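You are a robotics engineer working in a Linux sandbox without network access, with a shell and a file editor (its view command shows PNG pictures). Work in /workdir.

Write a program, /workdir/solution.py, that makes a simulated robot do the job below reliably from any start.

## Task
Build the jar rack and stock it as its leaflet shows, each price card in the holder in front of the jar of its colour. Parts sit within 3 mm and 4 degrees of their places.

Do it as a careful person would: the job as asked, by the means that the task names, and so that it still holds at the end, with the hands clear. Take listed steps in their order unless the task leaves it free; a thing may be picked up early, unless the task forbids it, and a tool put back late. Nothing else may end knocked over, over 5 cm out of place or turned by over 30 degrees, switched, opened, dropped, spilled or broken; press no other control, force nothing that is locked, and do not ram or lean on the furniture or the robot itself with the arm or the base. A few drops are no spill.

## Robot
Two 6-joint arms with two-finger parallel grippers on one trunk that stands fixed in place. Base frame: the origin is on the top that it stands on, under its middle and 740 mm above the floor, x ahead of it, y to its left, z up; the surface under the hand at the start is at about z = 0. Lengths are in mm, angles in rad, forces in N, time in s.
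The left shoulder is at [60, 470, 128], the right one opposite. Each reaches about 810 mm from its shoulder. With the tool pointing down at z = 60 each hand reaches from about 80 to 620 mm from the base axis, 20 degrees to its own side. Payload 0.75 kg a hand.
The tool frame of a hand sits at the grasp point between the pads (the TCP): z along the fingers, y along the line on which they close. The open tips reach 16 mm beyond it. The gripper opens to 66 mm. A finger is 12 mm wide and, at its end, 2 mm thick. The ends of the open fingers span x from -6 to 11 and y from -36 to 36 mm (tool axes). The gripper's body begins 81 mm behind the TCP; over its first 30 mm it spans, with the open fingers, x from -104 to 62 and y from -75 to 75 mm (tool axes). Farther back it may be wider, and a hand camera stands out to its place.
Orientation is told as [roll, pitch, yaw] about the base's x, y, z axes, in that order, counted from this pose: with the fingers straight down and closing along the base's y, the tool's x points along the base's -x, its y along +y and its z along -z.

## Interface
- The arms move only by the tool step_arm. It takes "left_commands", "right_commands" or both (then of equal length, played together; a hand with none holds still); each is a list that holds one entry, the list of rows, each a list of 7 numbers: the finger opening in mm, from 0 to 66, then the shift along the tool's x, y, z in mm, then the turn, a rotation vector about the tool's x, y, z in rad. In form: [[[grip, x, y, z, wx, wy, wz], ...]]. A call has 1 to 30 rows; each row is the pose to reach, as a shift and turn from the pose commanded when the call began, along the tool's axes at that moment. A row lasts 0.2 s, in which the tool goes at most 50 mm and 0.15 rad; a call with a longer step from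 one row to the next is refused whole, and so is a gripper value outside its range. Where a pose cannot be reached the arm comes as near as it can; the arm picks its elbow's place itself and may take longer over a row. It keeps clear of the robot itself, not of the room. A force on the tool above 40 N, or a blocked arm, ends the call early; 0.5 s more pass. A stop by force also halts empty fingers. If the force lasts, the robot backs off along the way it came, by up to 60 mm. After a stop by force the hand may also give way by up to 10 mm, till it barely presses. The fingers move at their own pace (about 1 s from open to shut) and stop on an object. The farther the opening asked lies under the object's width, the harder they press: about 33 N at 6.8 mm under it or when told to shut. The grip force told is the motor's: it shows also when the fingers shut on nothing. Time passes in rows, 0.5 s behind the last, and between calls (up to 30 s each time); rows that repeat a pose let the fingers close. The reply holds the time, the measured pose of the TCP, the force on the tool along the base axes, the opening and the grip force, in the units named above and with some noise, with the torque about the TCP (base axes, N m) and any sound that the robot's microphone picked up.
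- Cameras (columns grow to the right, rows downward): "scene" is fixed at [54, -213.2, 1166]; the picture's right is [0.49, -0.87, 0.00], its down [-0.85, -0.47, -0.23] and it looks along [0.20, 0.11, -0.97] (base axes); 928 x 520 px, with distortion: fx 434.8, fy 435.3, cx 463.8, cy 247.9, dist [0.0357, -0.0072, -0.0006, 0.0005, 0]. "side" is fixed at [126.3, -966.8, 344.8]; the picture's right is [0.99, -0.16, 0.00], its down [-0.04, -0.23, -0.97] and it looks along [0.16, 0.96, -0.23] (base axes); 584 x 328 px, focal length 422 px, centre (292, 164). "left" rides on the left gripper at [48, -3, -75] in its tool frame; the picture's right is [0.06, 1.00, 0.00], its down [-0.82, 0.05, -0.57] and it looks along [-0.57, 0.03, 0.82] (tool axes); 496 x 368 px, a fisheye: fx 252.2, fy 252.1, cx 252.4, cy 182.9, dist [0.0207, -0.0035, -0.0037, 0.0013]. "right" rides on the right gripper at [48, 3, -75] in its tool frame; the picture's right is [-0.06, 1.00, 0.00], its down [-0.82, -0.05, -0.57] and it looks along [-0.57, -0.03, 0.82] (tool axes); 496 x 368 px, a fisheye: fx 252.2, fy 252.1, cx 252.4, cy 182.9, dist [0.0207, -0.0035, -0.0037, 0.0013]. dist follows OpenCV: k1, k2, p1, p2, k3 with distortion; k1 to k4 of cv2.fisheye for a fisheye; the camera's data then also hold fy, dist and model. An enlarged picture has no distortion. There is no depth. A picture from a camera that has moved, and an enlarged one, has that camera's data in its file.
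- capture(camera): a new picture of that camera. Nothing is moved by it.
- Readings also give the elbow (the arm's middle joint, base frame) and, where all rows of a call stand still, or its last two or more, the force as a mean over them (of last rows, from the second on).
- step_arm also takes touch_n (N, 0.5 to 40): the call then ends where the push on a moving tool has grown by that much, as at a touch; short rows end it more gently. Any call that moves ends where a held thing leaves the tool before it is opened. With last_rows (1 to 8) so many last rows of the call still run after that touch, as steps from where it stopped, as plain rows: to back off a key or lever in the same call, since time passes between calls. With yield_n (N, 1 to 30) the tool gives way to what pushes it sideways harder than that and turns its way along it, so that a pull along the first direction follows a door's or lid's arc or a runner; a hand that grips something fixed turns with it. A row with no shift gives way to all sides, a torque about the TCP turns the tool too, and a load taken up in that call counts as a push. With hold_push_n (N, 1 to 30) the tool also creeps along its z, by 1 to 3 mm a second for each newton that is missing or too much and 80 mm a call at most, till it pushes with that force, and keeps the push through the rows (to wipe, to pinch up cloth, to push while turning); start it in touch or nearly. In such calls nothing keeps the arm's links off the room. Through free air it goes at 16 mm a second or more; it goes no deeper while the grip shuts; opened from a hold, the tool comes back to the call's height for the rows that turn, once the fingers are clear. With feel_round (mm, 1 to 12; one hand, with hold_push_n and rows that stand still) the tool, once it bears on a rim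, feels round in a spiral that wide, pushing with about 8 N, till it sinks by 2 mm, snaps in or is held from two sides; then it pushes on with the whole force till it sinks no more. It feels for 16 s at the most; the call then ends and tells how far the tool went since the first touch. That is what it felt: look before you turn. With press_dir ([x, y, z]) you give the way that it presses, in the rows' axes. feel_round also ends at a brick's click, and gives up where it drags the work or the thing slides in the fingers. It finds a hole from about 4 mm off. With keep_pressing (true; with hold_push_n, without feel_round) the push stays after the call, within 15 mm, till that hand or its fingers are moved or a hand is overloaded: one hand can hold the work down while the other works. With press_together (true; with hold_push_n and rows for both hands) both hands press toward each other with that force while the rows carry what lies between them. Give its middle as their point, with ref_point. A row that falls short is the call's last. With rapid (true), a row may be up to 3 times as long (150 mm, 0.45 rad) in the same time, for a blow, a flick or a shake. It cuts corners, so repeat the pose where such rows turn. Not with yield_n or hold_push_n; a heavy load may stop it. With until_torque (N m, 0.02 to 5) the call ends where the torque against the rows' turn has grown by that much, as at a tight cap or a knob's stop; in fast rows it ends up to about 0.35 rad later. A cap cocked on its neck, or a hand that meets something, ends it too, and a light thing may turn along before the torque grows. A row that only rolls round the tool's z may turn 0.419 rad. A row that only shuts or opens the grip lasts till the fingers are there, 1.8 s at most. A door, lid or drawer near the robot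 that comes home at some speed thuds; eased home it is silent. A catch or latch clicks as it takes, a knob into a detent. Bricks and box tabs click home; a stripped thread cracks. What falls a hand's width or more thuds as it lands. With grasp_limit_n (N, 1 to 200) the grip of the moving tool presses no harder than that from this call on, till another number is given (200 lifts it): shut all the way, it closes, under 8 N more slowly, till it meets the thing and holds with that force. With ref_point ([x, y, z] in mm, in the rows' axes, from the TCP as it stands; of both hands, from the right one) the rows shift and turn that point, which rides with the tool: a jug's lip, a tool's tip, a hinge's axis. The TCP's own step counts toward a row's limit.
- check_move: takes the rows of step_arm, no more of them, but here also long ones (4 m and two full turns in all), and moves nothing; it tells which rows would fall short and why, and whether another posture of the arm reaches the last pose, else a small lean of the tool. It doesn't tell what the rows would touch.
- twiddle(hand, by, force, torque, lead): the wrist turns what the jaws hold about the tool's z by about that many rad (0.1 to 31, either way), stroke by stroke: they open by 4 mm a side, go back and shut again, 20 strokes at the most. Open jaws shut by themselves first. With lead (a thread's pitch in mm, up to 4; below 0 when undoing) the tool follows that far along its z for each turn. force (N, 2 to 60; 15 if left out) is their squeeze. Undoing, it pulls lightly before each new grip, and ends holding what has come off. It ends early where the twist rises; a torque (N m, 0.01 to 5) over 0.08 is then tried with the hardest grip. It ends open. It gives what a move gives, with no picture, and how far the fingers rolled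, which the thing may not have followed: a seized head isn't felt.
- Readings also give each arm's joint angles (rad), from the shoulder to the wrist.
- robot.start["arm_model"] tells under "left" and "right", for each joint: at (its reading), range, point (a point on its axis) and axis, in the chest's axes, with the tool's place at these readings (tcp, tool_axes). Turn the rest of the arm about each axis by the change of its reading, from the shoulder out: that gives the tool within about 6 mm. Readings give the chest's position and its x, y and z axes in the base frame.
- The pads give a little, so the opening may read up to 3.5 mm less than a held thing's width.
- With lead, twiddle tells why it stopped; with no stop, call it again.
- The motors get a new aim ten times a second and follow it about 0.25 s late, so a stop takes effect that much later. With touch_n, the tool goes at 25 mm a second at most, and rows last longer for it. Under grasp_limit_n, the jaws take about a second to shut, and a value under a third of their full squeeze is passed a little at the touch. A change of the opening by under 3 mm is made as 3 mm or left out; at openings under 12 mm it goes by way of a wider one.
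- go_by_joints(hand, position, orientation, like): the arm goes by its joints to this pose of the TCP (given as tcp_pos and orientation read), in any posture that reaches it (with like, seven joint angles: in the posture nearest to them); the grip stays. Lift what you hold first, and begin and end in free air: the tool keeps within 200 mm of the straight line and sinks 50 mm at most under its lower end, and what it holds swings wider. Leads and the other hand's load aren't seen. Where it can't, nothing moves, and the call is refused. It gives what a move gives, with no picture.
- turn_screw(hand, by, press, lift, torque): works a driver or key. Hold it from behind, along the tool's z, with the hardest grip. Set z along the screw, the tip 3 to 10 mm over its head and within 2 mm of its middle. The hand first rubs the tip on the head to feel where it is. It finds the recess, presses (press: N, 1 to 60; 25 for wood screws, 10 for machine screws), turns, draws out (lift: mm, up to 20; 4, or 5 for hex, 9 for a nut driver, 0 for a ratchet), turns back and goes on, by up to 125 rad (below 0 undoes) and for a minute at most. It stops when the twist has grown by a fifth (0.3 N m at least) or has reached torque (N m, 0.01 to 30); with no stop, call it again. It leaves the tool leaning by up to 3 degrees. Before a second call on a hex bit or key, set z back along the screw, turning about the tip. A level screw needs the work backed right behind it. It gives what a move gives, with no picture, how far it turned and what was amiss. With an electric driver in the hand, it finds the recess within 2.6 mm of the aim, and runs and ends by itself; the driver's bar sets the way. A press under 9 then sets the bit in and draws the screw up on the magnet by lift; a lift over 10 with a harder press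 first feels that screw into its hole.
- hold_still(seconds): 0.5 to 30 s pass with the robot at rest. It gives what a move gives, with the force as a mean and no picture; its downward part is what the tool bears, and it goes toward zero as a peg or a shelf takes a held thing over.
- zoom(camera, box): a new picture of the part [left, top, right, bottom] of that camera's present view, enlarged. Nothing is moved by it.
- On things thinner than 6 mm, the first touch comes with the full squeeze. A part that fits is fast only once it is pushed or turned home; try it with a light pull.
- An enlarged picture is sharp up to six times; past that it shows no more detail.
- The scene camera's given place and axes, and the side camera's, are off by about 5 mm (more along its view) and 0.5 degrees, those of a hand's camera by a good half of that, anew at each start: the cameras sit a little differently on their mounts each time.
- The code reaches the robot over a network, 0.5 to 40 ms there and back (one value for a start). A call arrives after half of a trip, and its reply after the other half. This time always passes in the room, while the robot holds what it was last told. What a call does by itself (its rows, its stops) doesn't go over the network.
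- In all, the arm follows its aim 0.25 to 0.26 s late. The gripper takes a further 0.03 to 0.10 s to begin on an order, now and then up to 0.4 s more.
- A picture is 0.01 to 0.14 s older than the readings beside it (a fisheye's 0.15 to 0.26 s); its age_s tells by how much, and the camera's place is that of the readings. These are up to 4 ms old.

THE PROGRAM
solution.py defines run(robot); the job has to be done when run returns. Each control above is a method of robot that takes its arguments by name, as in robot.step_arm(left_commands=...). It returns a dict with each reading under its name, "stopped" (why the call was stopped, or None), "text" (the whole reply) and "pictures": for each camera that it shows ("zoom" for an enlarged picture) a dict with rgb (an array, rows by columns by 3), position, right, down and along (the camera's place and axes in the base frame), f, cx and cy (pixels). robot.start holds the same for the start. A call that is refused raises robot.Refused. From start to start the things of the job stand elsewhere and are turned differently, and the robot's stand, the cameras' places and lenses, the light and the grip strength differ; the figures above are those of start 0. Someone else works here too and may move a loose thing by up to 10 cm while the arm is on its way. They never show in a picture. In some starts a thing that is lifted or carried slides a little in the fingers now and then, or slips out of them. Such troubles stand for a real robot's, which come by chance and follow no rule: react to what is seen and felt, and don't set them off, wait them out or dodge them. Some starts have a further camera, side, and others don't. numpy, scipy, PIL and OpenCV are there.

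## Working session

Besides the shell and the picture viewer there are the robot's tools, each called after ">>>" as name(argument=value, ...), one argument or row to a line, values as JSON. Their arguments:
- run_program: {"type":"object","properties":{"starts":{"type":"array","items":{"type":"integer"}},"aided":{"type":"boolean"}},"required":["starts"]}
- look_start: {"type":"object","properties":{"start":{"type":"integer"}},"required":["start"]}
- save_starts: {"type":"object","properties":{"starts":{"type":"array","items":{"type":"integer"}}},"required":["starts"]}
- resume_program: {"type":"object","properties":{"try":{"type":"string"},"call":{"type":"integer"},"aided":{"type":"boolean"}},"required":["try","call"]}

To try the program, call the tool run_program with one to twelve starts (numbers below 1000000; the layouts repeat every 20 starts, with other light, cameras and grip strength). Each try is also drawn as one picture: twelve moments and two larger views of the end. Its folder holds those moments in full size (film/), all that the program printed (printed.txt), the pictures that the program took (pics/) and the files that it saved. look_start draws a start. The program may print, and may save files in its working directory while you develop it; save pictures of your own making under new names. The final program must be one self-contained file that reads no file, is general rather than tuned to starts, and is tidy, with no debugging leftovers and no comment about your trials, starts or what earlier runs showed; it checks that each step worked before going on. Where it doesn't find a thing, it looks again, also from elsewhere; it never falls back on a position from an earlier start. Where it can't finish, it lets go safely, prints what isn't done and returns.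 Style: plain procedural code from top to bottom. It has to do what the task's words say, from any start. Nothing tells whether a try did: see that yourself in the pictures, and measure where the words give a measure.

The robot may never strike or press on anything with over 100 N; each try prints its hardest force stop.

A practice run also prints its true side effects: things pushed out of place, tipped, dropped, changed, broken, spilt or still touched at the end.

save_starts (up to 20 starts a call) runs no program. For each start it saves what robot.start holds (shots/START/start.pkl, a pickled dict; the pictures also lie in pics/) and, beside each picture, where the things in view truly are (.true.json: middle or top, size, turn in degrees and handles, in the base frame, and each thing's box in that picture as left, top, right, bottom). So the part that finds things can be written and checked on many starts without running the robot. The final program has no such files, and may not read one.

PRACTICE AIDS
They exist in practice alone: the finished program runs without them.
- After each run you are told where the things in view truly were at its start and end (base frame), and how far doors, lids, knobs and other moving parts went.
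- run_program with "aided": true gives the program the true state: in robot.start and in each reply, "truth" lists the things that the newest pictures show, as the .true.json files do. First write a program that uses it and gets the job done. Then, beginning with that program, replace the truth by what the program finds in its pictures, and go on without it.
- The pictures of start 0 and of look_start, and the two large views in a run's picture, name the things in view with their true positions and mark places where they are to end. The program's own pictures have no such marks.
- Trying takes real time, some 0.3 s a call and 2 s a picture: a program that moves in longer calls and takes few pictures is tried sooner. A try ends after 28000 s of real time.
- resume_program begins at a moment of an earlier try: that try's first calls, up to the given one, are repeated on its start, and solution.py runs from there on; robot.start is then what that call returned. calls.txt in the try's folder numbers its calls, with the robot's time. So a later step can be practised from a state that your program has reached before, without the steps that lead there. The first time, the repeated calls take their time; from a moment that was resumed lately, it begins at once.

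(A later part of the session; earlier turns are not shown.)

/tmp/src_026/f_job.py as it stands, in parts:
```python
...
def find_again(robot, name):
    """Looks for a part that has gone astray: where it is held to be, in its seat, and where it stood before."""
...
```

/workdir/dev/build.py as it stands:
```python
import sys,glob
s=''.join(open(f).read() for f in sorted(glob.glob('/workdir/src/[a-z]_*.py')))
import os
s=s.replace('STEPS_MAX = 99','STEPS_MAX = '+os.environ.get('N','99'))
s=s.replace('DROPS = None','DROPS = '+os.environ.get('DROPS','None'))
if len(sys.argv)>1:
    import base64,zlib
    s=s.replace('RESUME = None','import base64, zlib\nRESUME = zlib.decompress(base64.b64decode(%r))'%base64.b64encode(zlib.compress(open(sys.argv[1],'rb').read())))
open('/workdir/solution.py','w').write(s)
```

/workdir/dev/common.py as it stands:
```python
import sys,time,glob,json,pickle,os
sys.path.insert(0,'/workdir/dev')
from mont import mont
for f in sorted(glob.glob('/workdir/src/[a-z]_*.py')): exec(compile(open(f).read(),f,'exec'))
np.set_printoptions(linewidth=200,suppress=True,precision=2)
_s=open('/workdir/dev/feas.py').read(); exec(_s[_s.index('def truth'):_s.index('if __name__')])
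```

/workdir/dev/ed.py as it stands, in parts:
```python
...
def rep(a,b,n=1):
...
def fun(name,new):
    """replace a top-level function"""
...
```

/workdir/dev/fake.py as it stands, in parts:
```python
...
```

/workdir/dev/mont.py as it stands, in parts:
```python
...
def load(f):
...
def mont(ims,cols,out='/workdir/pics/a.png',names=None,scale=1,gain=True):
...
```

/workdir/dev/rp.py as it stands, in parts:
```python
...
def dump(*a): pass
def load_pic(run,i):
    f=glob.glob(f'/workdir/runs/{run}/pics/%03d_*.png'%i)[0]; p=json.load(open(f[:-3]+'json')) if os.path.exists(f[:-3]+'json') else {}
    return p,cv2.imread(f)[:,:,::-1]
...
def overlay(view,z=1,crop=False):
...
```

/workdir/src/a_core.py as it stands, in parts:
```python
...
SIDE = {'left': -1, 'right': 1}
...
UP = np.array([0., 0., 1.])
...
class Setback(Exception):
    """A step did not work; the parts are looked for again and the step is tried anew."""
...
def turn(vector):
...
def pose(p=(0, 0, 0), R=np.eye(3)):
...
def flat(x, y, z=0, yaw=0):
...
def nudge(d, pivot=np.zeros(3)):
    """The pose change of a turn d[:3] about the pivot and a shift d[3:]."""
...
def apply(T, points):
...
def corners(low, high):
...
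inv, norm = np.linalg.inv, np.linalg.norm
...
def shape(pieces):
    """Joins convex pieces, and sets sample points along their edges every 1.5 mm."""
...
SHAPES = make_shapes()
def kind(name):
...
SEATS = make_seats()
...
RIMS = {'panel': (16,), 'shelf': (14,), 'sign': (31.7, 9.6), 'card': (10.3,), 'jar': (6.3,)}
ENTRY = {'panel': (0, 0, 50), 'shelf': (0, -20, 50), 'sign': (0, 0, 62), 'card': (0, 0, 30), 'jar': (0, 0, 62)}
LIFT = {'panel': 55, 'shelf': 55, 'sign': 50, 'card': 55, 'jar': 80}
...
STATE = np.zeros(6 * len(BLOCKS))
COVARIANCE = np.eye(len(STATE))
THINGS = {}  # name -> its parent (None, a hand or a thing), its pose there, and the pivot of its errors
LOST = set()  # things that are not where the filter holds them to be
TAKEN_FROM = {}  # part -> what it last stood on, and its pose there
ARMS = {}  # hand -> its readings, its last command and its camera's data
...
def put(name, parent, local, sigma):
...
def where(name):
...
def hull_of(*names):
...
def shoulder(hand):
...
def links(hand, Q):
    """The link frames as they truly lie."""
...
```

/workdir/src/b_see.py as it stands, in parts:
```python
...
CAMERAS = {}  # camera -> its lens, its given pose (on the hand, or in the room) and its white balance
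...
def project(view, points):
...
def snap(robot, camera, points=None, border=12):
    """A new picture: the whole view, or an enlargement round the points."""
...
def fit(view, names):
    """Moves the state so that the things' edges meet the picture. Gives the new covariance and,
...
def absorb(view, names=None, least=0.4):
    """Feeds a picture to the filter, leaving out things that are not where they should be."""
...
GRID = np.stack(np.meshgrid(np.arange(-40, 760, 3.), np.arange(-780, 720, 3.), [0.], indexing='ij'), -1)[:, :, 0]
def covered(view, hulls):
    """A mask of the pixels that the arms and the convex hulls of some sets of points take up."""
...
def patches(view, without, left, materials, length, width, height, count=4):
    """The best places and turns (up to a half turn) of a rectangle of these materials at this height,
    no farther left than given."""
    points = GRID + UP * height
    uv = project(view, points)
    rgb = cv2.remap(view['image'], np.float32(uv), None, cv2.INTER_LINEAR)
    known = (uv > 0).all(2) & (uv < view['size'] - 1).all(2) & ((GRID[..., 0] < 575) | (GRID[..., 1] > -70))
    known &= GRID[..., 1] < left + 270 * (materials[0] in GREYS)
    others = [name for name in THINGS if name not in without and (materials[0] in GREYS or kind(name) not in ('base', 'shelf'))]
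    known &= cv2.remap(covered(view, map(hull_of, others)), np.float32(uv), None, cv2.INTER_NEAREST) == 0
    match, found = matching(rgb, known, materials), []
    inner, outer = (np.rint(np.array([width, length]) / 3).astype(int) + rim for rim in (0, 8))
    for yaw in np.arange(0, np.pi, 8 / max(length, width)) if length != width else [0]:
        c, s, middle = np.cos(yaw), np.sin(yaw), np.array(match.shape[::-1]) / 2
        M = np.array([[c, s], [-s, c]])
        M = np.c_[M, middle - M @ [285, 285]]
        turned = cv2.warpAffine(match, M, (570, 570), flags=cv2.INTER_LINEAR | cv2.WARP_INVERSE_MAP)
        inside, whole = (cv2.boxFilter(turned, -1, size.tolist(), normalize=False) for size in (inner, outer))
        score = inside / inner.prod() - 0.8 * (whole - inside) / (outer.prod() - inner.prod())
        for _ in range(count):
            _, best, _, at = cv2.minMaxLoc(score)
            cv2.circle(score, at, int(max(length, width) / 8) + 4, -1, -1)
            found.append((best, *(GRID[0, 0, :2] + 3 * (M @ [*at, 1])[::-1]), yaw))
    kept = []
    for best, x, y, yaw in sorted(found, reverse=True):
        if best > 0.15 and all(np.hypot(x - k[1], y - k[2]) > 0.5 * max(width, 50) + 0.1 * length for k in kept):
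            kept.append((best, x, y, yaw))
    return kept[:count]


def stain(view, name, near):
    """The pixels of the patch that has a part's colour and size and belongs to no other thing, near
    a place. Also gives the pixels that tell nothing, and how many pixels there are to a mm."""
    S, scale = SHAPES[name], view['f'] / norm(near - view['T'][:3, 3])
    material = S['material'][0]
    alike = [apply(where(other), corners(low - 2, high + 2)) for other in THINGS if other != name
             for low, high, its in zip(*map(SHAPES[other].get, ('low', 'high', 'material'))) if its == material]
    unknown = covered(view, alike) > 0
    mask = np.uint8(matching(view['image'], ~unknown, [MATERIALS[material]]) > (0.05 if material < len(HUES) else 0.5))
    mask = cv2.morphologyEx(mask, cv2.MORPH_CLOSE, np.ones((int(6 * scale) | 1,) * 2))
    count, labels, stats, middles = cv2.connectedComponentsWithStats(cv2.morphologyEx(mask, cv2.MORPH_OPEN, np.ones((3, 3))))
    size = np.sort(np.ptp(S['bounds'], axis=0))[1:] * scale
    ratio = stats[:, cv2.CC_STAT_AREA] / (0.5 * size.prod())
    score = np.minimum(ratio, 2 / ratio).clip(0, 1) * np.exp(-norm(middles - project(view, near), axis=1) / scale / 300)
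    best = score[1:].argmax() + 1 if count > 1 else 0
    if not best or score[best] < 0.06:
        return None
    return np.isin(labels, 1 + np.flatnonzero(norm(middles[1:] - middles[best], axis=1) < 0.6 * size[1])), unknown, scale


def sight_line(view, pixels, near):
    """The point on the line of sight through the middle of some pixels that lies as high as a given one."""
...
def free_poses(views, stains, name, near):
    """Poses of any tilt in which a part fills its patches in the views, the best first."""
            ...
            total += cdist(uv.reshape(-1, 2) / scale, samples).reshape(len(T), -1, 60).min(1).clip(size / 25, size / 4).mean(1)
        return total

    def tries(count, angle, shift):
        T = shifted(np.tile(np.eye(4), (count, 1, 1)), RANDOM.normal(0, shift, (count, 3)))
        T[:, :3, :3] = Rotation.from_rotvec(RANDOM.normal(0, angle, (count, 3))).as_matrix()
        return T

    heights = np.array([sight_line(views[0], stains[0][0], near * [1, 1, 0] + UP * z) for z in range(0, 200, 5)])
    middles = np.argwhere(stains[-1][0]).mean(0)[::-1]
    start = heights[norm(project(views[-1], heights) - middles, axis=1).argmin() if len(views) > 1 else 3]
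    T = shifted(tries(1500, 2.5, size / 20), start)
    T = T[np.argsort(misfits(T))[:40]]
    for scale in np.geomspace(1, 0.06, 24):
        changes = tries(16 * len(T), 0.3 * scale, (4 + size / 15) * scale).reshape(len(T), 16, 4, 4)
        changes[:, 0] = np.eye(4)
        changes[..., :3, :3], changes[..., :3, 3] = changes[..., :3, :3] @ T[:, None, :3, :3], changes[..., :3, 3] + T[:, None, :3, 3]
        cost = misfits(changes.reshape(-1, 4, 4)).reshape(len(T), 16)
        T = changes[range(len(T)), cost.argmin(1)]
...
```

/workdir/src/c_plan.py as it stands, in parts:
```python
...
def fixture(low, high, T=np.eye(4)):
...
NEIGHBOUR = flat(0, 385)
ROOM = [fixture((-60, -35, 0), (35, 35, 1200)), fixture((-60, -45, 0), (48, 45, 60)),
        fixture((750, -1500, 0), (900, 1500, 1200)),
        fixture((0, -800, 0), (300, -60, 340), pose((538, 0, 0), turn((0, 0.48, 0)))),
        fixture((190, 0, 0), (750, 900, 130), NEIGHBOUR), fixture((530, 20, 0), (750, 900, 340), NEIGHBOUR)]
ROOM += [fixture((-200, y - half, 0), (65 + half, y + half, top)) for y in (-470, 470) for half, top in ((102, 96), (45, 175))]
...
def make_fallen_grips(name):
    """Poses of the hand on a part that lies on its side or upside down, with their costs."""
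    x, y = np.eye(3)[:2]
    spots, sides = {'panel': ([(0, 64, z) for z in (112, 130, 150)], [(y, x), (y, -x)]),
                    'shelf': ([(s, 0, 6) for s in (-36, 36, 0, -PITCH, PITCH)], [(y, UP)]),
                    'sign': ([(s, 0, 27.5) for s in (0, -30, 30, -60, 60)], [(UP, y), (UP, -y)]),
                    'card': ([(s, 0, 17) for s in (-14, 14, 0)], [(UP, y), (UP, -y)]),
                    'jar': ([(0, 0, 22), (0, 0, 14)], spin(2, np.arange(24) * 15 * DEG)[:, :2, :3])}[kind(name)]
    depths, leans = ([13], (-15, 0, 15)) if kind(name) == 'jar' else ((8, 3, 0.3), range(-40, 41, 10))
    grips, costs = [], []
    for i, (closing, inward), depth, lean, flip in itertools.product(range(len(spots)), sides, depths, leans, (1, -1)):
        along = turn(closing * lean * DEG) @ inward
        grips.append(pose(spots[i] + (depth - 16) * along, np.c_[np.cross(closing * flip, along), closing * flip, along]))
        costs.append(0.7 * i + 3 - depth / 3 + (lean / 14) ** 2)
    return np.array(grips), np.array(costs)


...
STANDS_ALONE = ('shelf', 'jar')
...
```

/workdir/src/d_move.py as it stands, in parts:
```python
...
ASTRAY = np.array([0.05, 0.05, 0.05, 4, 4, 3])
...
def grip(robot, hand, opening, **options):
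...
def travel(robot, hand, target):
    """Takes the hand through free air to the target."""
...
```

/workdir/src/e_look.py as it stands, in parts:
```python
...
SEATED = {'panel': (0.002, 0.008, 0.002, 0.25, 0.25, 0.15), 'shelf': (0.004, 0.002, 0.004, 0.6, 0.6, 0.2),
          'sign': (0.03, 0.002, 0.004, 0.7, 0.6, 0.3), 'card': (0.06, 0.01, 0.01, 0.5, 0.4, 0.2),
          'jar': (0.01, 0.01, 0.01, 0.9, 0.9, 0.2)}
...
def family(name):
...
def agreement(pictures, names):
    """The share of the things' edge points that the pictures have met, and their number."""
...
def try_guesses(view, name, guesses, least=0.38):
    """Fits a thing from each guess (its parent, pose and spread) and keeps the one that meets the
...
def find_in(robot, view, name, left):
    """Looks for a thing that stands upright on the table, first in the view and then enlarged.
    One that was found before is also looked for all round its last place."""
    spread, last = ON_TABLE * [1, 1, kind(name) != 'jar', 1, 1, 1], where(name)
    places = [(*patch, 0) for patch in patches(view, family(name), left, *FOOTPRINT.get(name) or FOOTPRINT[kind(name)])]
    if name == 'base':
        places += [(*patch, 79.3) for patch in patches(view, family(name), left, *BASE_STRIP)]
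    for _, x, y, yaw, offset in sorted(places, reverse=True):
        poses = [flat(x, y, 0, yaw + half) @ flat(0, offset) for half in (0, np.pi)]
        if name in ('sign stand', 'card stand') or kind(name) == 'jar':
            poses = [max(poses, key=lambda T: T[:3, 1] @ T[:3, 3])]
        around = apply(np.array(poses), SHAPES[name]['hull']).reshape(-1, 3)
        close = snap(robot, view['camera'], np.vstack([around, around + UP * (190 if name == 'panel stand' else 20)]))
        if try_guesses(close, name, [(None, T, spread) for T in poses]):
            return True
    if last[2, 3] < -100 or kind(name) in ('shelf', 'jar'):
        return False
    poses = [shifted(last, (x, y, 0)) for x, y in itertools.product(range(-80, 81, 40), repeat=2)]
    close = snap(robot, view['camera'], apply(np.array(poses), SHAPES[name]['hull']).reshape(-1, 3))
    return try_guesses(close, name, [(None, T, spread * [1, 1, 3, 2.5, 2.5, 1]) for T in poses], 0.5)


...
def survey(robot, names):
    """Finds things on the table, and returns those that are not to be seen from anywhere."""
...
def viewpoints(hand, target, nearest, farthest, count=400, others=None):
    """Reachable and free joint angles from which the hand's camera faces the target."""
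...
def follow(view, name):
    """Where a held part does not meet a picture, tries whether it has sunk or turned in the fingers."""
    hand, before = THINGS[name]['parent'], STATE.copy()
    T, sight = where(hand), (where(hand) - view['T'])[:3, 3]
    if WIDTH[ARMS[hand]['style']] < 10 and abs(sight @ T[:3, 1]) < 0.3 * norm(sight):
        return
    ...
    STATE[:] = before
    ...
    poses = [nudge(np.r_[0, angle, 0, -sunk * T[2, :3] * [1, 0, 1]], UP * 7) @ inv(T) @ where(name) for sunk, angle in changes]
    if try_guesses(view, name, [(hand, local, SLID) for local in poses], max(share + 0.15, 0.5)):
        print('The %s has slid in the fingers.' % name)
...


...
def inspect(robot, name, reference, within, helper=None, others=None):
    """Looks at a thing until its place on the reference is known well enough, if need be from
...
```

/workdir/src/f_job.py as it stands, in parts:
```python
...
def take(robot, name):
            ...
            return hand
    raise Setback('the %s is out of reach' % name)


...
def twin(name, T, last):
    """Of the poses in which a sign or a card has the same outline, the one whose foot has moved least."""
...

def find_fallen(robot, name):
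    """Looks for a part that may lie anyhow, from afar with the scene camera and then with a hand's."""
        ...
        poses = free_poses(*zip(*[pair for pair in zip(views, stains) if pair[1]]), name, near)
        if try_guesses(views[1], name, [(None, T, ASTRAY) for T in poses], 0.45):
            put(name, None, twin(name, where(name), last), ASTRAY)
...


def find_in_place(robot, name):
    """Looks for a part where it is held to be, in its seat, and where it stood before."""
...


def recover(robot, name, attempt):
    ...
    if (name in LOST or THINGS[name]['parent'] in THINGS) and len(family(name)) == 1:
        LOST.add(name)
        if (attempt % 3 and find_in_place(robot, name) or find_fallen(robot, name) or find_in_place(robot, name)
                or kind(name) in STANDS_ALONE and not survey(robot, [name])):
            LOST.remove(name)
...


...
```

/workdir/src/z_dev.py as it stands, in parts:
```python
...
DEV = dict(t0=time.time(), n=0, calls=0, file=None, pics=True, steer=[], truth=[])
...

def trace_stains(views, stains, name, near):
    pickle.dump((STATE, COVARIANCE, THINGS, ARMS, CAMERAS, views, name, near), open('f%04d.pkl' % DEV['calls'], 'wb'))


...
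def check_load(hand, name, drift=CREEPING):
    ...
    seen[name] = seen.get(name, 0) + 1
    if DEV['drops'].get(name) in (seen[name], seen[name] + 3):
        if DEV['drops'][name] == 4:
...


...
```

View /workdir/pics/a.png

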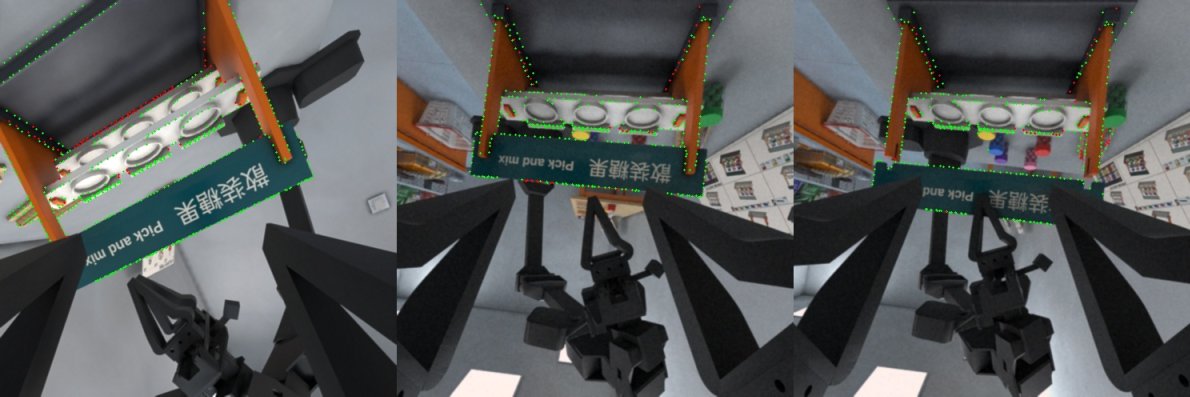

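```bash
cd /workdir; cat > /tmp/x.py <<'E'
from ed import *
fun('twin','''def twin(view, name, last):
    """Of the poses in which a sign or a card has the same outline, the one whose plain strip (free of
    notches and print) shows plain in the view, and whose foot has moved least."""
    bounds, T = SHAPES[name]['bounds'], where(name)
    xs, zs = (np.r_[-136:-108, 108:136], (48, 51)) if name == 'sign' else (range(-20, 21), (4, 7, 10))
    strip, foot = np.array(list(itertools.product(xs, [0], zs))), bounds * [1, 0, 0]

    def cost(T):
        rgb = cv2.remap(view['image'], np.float32(project(view, apply(T, strip)))[None], None, cv2.INTER_LINEAR)[0]
        return 1000 * rgb.std(0).mean() / (rgb.mean() + 10) + 0.3 * norm(apply(T, foot) - apply(last, foot)) - 30 * T[2, 2]

    return min([T] + [T @ nudge(np.r_[np.pi * axis, 0, 0, 0], bounds.mean(0)) for axis in np.eye(3)], key=cost)
''')
fun('find_fallen','''def find_again(robot, name, widely):
    """Looks for a part that may lie anyhow, with the scene camera and a hand's: round its last place,
    or widely wherever its colour shows."""
    last, reach = where(name), 80 + np.ptp(SHAPES[name]['bounds'], axis=0).max() / 2
    near, around = hull_of(name).mean(0) * [1, 1, 0] + UP * 25, reach * corners((-1, -1, 0), (1, 1, 0.5))
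    if widely:
        view = snap(robot, 'scene')
        patch = stain(view, name, near)
        near = sight_line(view, patch[0], near) if patch else near
    views = [snap(robot, 'scene', near + around)]
    hand = min(SIDE, key=lambda hand: norm(near - shoulder(hand)))
    Q = viewpoints(hand, near, 130 + reach, 200 + reach, 1500)
    if len(Q):
        sights = (links(hand, Q)[:, 5] @ CAMERAS[hand]['mount'])[:, :3, 3] - near
        sights /= norm(sights, axis=1)[:, None]
        overhead = views[0]['T'][:3, 3] - near
        grip(robot, hand, 66)
        travel(robot, hand, links(hand, Q[(np.abs(sights @ overhead / norm(overhead) - 0.8) - sights[:, 2]).argmin()])[0, 5])
        views.insert(0, snap(robot, hand, near + around))
    guesses = [(None, last, 2 * ASTRAY)]
    for parent, local in (SEATS[name], TAKEN_FROM.get(name, SEATS[name])):
        guesses += [(None, where(parent) @ local, 2 * ASTRAY)] + [(parent, local, 1.5 * np.array(SEATED[kind(name)]))] * bool(parent)
    put(name, None, flat(0, 0, -500), ASTRAY)
    absorb(views[0])
    stains = [(view, patch) for view in views for patch in [stain(view, name, near)] if patch]
    trace_stains(views, stains, name, near, guesses)  # dev
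    guesses += [(None, T, ASTRAY) for T in (free_poses(*zip(*stains), name, near) if stains else [])]
    if try_guesses(views, name, guesses, 0.45):
        if THINGS[name]['parent'] is None:
            put(name, None, twin(views[0], name, last) if kind(name) in ('sign', 'card') else where(name), ASTRAY)
        if agreement(inspect(robot, name, None, 1.5, hand), [name])[0] > 0.5:
            return True
    put(name, None, last, ASTRAY)
    return False
''')
fun('find_in_place','')
fun('try_guesses','''def try_guesses(views, name, guesses, least=0.38):
    """Fits a thing from each guess (its parent, pose and spread) and keeps the one that meets the
    pictures best. Returns whether any of them fits."""
    before, results = (STATE.copy(), COVARIANCE.copy(), dict(THINGS)), []
    for guess in guesses:
        put(name, *guess)
        seen = []
        for view in views:
            COVARIANCE[:], shares = fit(view, family(name))
            seen.append(shares)
        results.append((*agreement(seen, family(name)), STATE.copy(), COVARIANCE.copy(), dict(THINGS)))
        STATE[:], COVARIANCE[:] = before[:2]
        THINGS.update(before[2])
    share, count = np.array([result[:2] for result in results]).T
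    score = share * count / (0.7 * count + 0.3 * count.max() + 3) * [1.06 if guess[0] in THINGS else 1 for guess in guesses]
    log('find', name, *['%.2f/%.0f' % result[:2] for result in results])  # dev
    if score.max() < least:
        return False
    STATE[:], COVARIANCE[:], things = results[score.argmax()][2:]
    THINGS.update(things)
    return True
''')
rep("try_guesses(close, name","try_guesses([close], name",2)
rep("try_guesses(view, name, [(hand","try_guesses([view], name, [(hand")
rep("""        if (attempt % 3 and find_in_place(robot, name) or find_fallen(robot, name) or find_in_place(robot, name)
                or kind(name) in STANDS_ALONE and not survey(robot, [name])):""","""        if (find_again(robot, name, False) or find_again(robot, name, True)
                or kind(name) in STANDS_ALONE and attempt > 1 and not survey(robot, [name])):""")
rep("""    raise Setback('the %s is out of reach' % name)""","""    LOST.add(name)
    raise Setback('the %s is out of reach' % name)""")
rep("""    heights = np.array([sight_line(views[0], stains[0][0], near * [1, 1, 0] + UP * z) for z in range(0, 200, 5)])
    middles = np.argwhere(stains[-1][0]).mean(0)[::-1]
    start = heights[norm(project(views[-1], heights) - middles, axis=1).argmin() if len(views) > 1 else 3]""",
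"""    heights = np.array([sight_line(views[-1], stains[-1][0], near * [1, 1, 0] + UP * z) for z in range(0, 200, 5)])
    middles = np.argwhere(stains[0][0]).mean(0)[::-1]
    start = heights[norm(project(views[0], heights) - middles, axis=1).argmin() if len(views) > 1 else 3]""")
rep("((GRID[..., 0] < 575) | (GRID[..., 1] > -70))","((GRID[..., 0] < 575 - 45 * ('white' in materials)) | (GRID[..., 1] > -70))")
rep("""    unknown = covered(view, alike) > 0
""","""    leaflet = apply(LEAFLET[1], corners(*LEAFLET[0]['bounds']))
    unknown = covered(view, alike + [leaflet[leaflet[:, 2] > -1]]) > 0
""")
rep("""ROOM = [fixture((-60, -35, 0), (35, 35, 1200)), fixture((-60, -45, 0), (48, 45, 60)),
        fixture((750, -1500, 0), (900, 1500, 1200)),
        fixture((0, -800, 0), (300, -60, 340), pose((538, 0, 0), turn((0, 0.48, 0)))),
""","""LEAFLET = fixture((0, -800, 0), (300, -60, 340), pose((538, 0, 0), turn((0, 0.48, 0))))
ROOM = [fixture((-60, -35, 0), (35, 35, 1200)), fixture((-60, -45, 0), (48, 45, 60)),
        fixture((750, -1500, 0), (900, 1500, 1200)), LEAFLET,
""")
rep("'shelf': (0, -20, 50)","'shelf': (0, -9, 44)")
rep("[(s, 0, 27.5) for s in (0, -30, 30, -60, 60)]","[(s, 0, 27.5) for s in (0, -30, 30, -60, 60, -88, 88)]")
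rep("def trace_stains(views, stains, name, near):\n    pickle.dump((STATE, COVARIANCE, THINGS, ARMS, CAMERAS, views, name, near)","def trace_stains(views, stains, name, near, guesses):\n    pickle.dump((STATE, COVARIANCE, THINGS, ARMS, CAMERAS, views, name, near, guesses)")
rep("    if DEV['drops'].get(name) in (seen[name], seen[name] + 3):","    if (DEV['drops'].get(name, 0) - 1) % 3 + 1 == seen[name] and name in DEV['drops']:")
E
PYTHONPATH=dev python3 /tmp/x.py; python3 dev/build.py; python3 dev/fake.py; cd dev; cat > tf2.py <<'E'
from rp import *
def log(*a): pass
ims=[]
for f in sys.argv[1:]:
    f=sorted(glob.glob('/workdir/runs/'+f))[0]
    a=pickle.load(open(f,'rb'))
    STATE[:],COVARIANCE[:]=a[0],a[1]; THINGS.clear(); THINGS.update(a[2]); ARMS.update(a[3]); CAMERAS.update(a[4])
    views,name,near=a[5:8]
    if views[0]['camera']=='scene': views=views[::-1]
    stains=[(v,p) for v in views for p in [stain(v,name,near)] if p]
    t=time.time()
    g=(a[8] if len(a)>8 else [])+[(None,T,ASTRAY) for T in (free_poses(*zip(*stains),name,near) if stains else [])]
    ok=bool(g) and try_guesses(views,name,g,0.45)
    if ok and kind(name) in('sign','card'): put(name,None,twin(views[0],name,flat(*near[:2])),ASTRAY)
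    T=where(name); print(f[14:],ok,len(stains),THINGS[name]['parent'],apply(T,SHAPES[name]['bounds'].mean(0)[None])[0].round(),T[:3,2],'%.0fs'%(time.time()-t))
    for v in views:
        im=overlay({k:x for k,x in v.items() if k!='edges'})
        U=project(v,apply(T,SHAPES[name]['point'][::4]))
        for u in U: cv2.circle(im,u.astype(int).tolist(),1,(0,255,0),-1)
        h=min(im.shape[:2]); c=int(np.clip(U[:,0].mean()-h/2,0,im.shape[1]-h))
        ims.append(cv2.resize(im[:h,c:c+h],(380,380)))
mont(ims,4,out='/workdir/pics/a.png')
E
OMP_NUM_THREADS=1 python3 tf2.py '030_start19/f02*' '030_start2/f03*' '030_start4/f03*' '030_start13/f02*' '029_start2/f01*' '029_start11/f07*'
```

```text
unused local stains in trace_stains
unused local head in trace_move
unused local reply in checkpoint
unused local robot in resume
unused top {'os', 'trace_fit'}
   0    2 find sign 0.77/183 0.78/179 0.70/178 0.76/198 0.73/176 0.79/171
030_start19/f0294.pkl True 2 None [ 400. -217.   16.] [0.97 0.1  0.23] 2s
   0    5 find sign 0.73/193 0.54/228 0.71/219 0.68/237 0.46/271 0.72/203
030_start2/f0316.pkl True 2 None [432. -26.  10.] [ 0.95  0.16 -0.27] 2s
   0    7 find sign 0.74/197 0.77/207 0.70/217 0.77/199 0.76/206 0.68/187
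030_start4/f0309.pkl True 2 None [478.   3.   9.] [ 0.96 -0.11 -0.27] 3s
   0   10 find shelf 2 0.18/152 0.15/176 0.15/151 0.21/171 0.23/118 0.12/177
030_start13/f0240.pkl False 2 None [   0.    0. -491.] [0. 0. 1.] 2s
   0   12 find shelf 1 0.61/185 0.75/198 0.53/224 0.53/199 0.94/153 0.94/130
029_start2/f0194.pkl True 2 None [295. 104.   8.] [-0.02 -0.05 -1.  ] 2s
   0   14 find blue jar 0.88/13 0.00/0 0.00/0
029_start11/f0736.pkl True 2 None [ 212. -417.   31.] [ 0.   -0.12  0.99] 2s
```

View /workdir/pics/a.png

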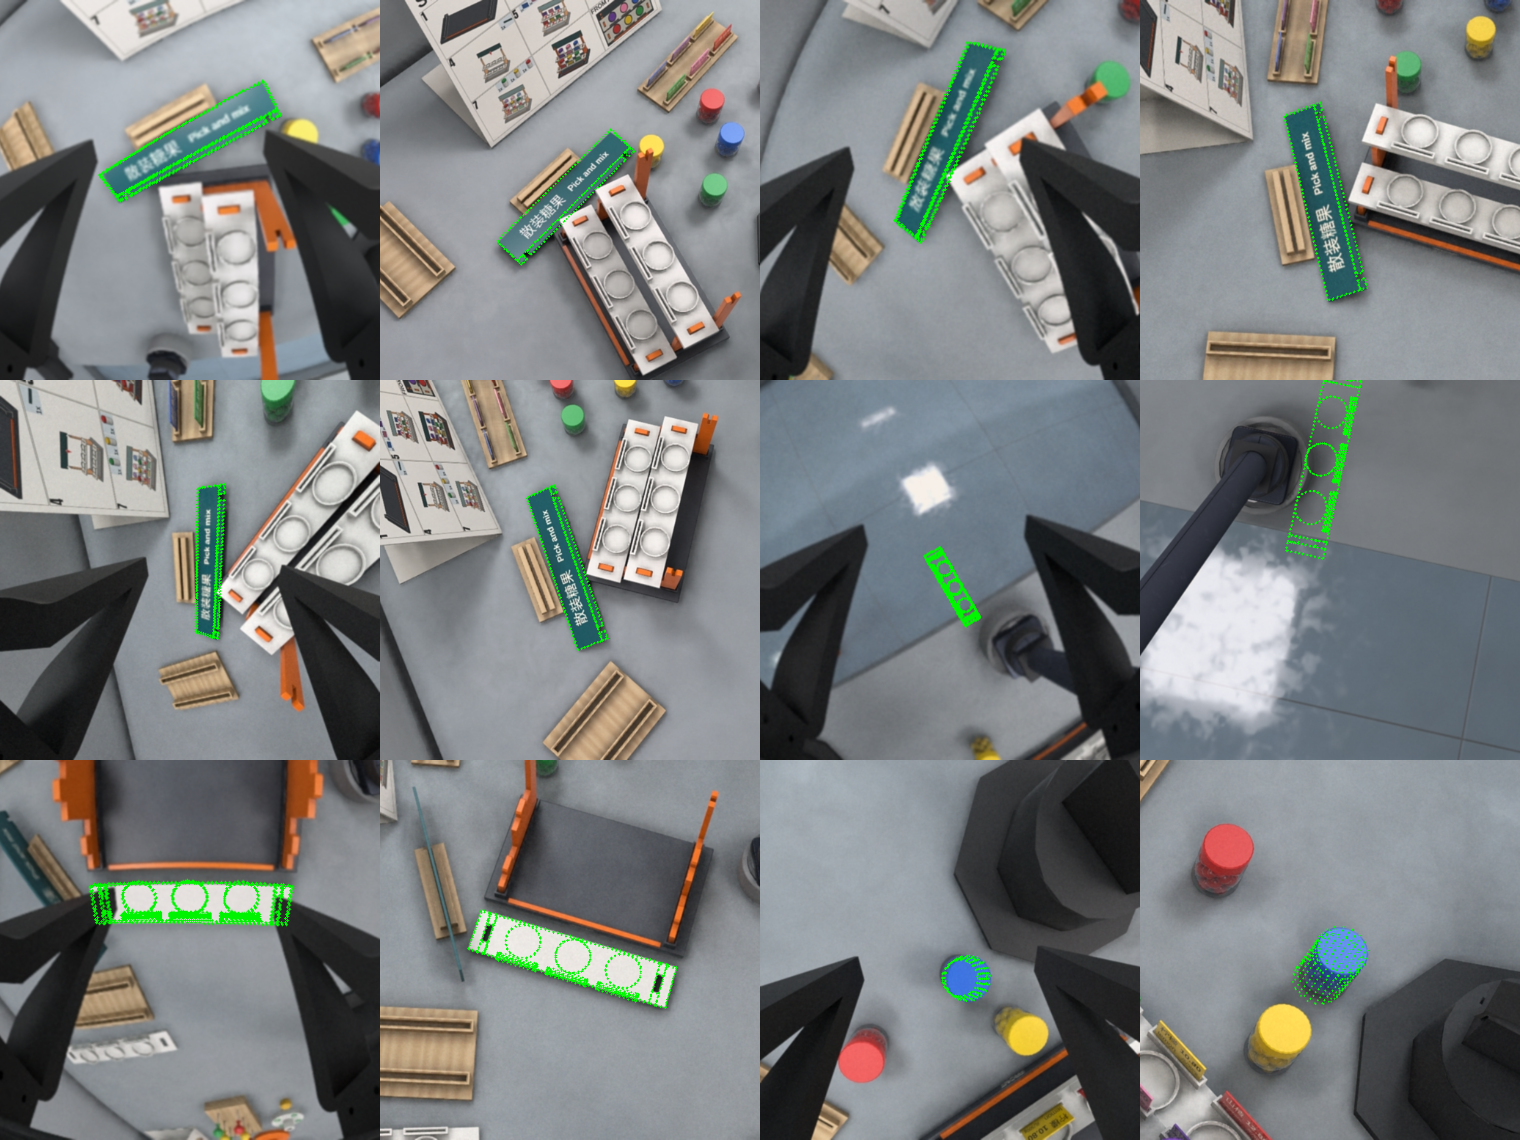

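```bash
cd /workdir; python3 dev/build.py; grep -n "^DROPS\|^STEPS_MAX\|^RESUME" solution.py; rm -rf /tmp/src_031; cp -r src /tmp/src_031; rm -f s00*.pkl v00*.jpg; du -sh runs; df -h /workdir | tail -1
```

```text
2056:DROPS = None
2057:STEPS_MAX = 99
2058:RESUME = None
7.5G	runs
/dev/vda        252G  9.1G   73G  12% /
```

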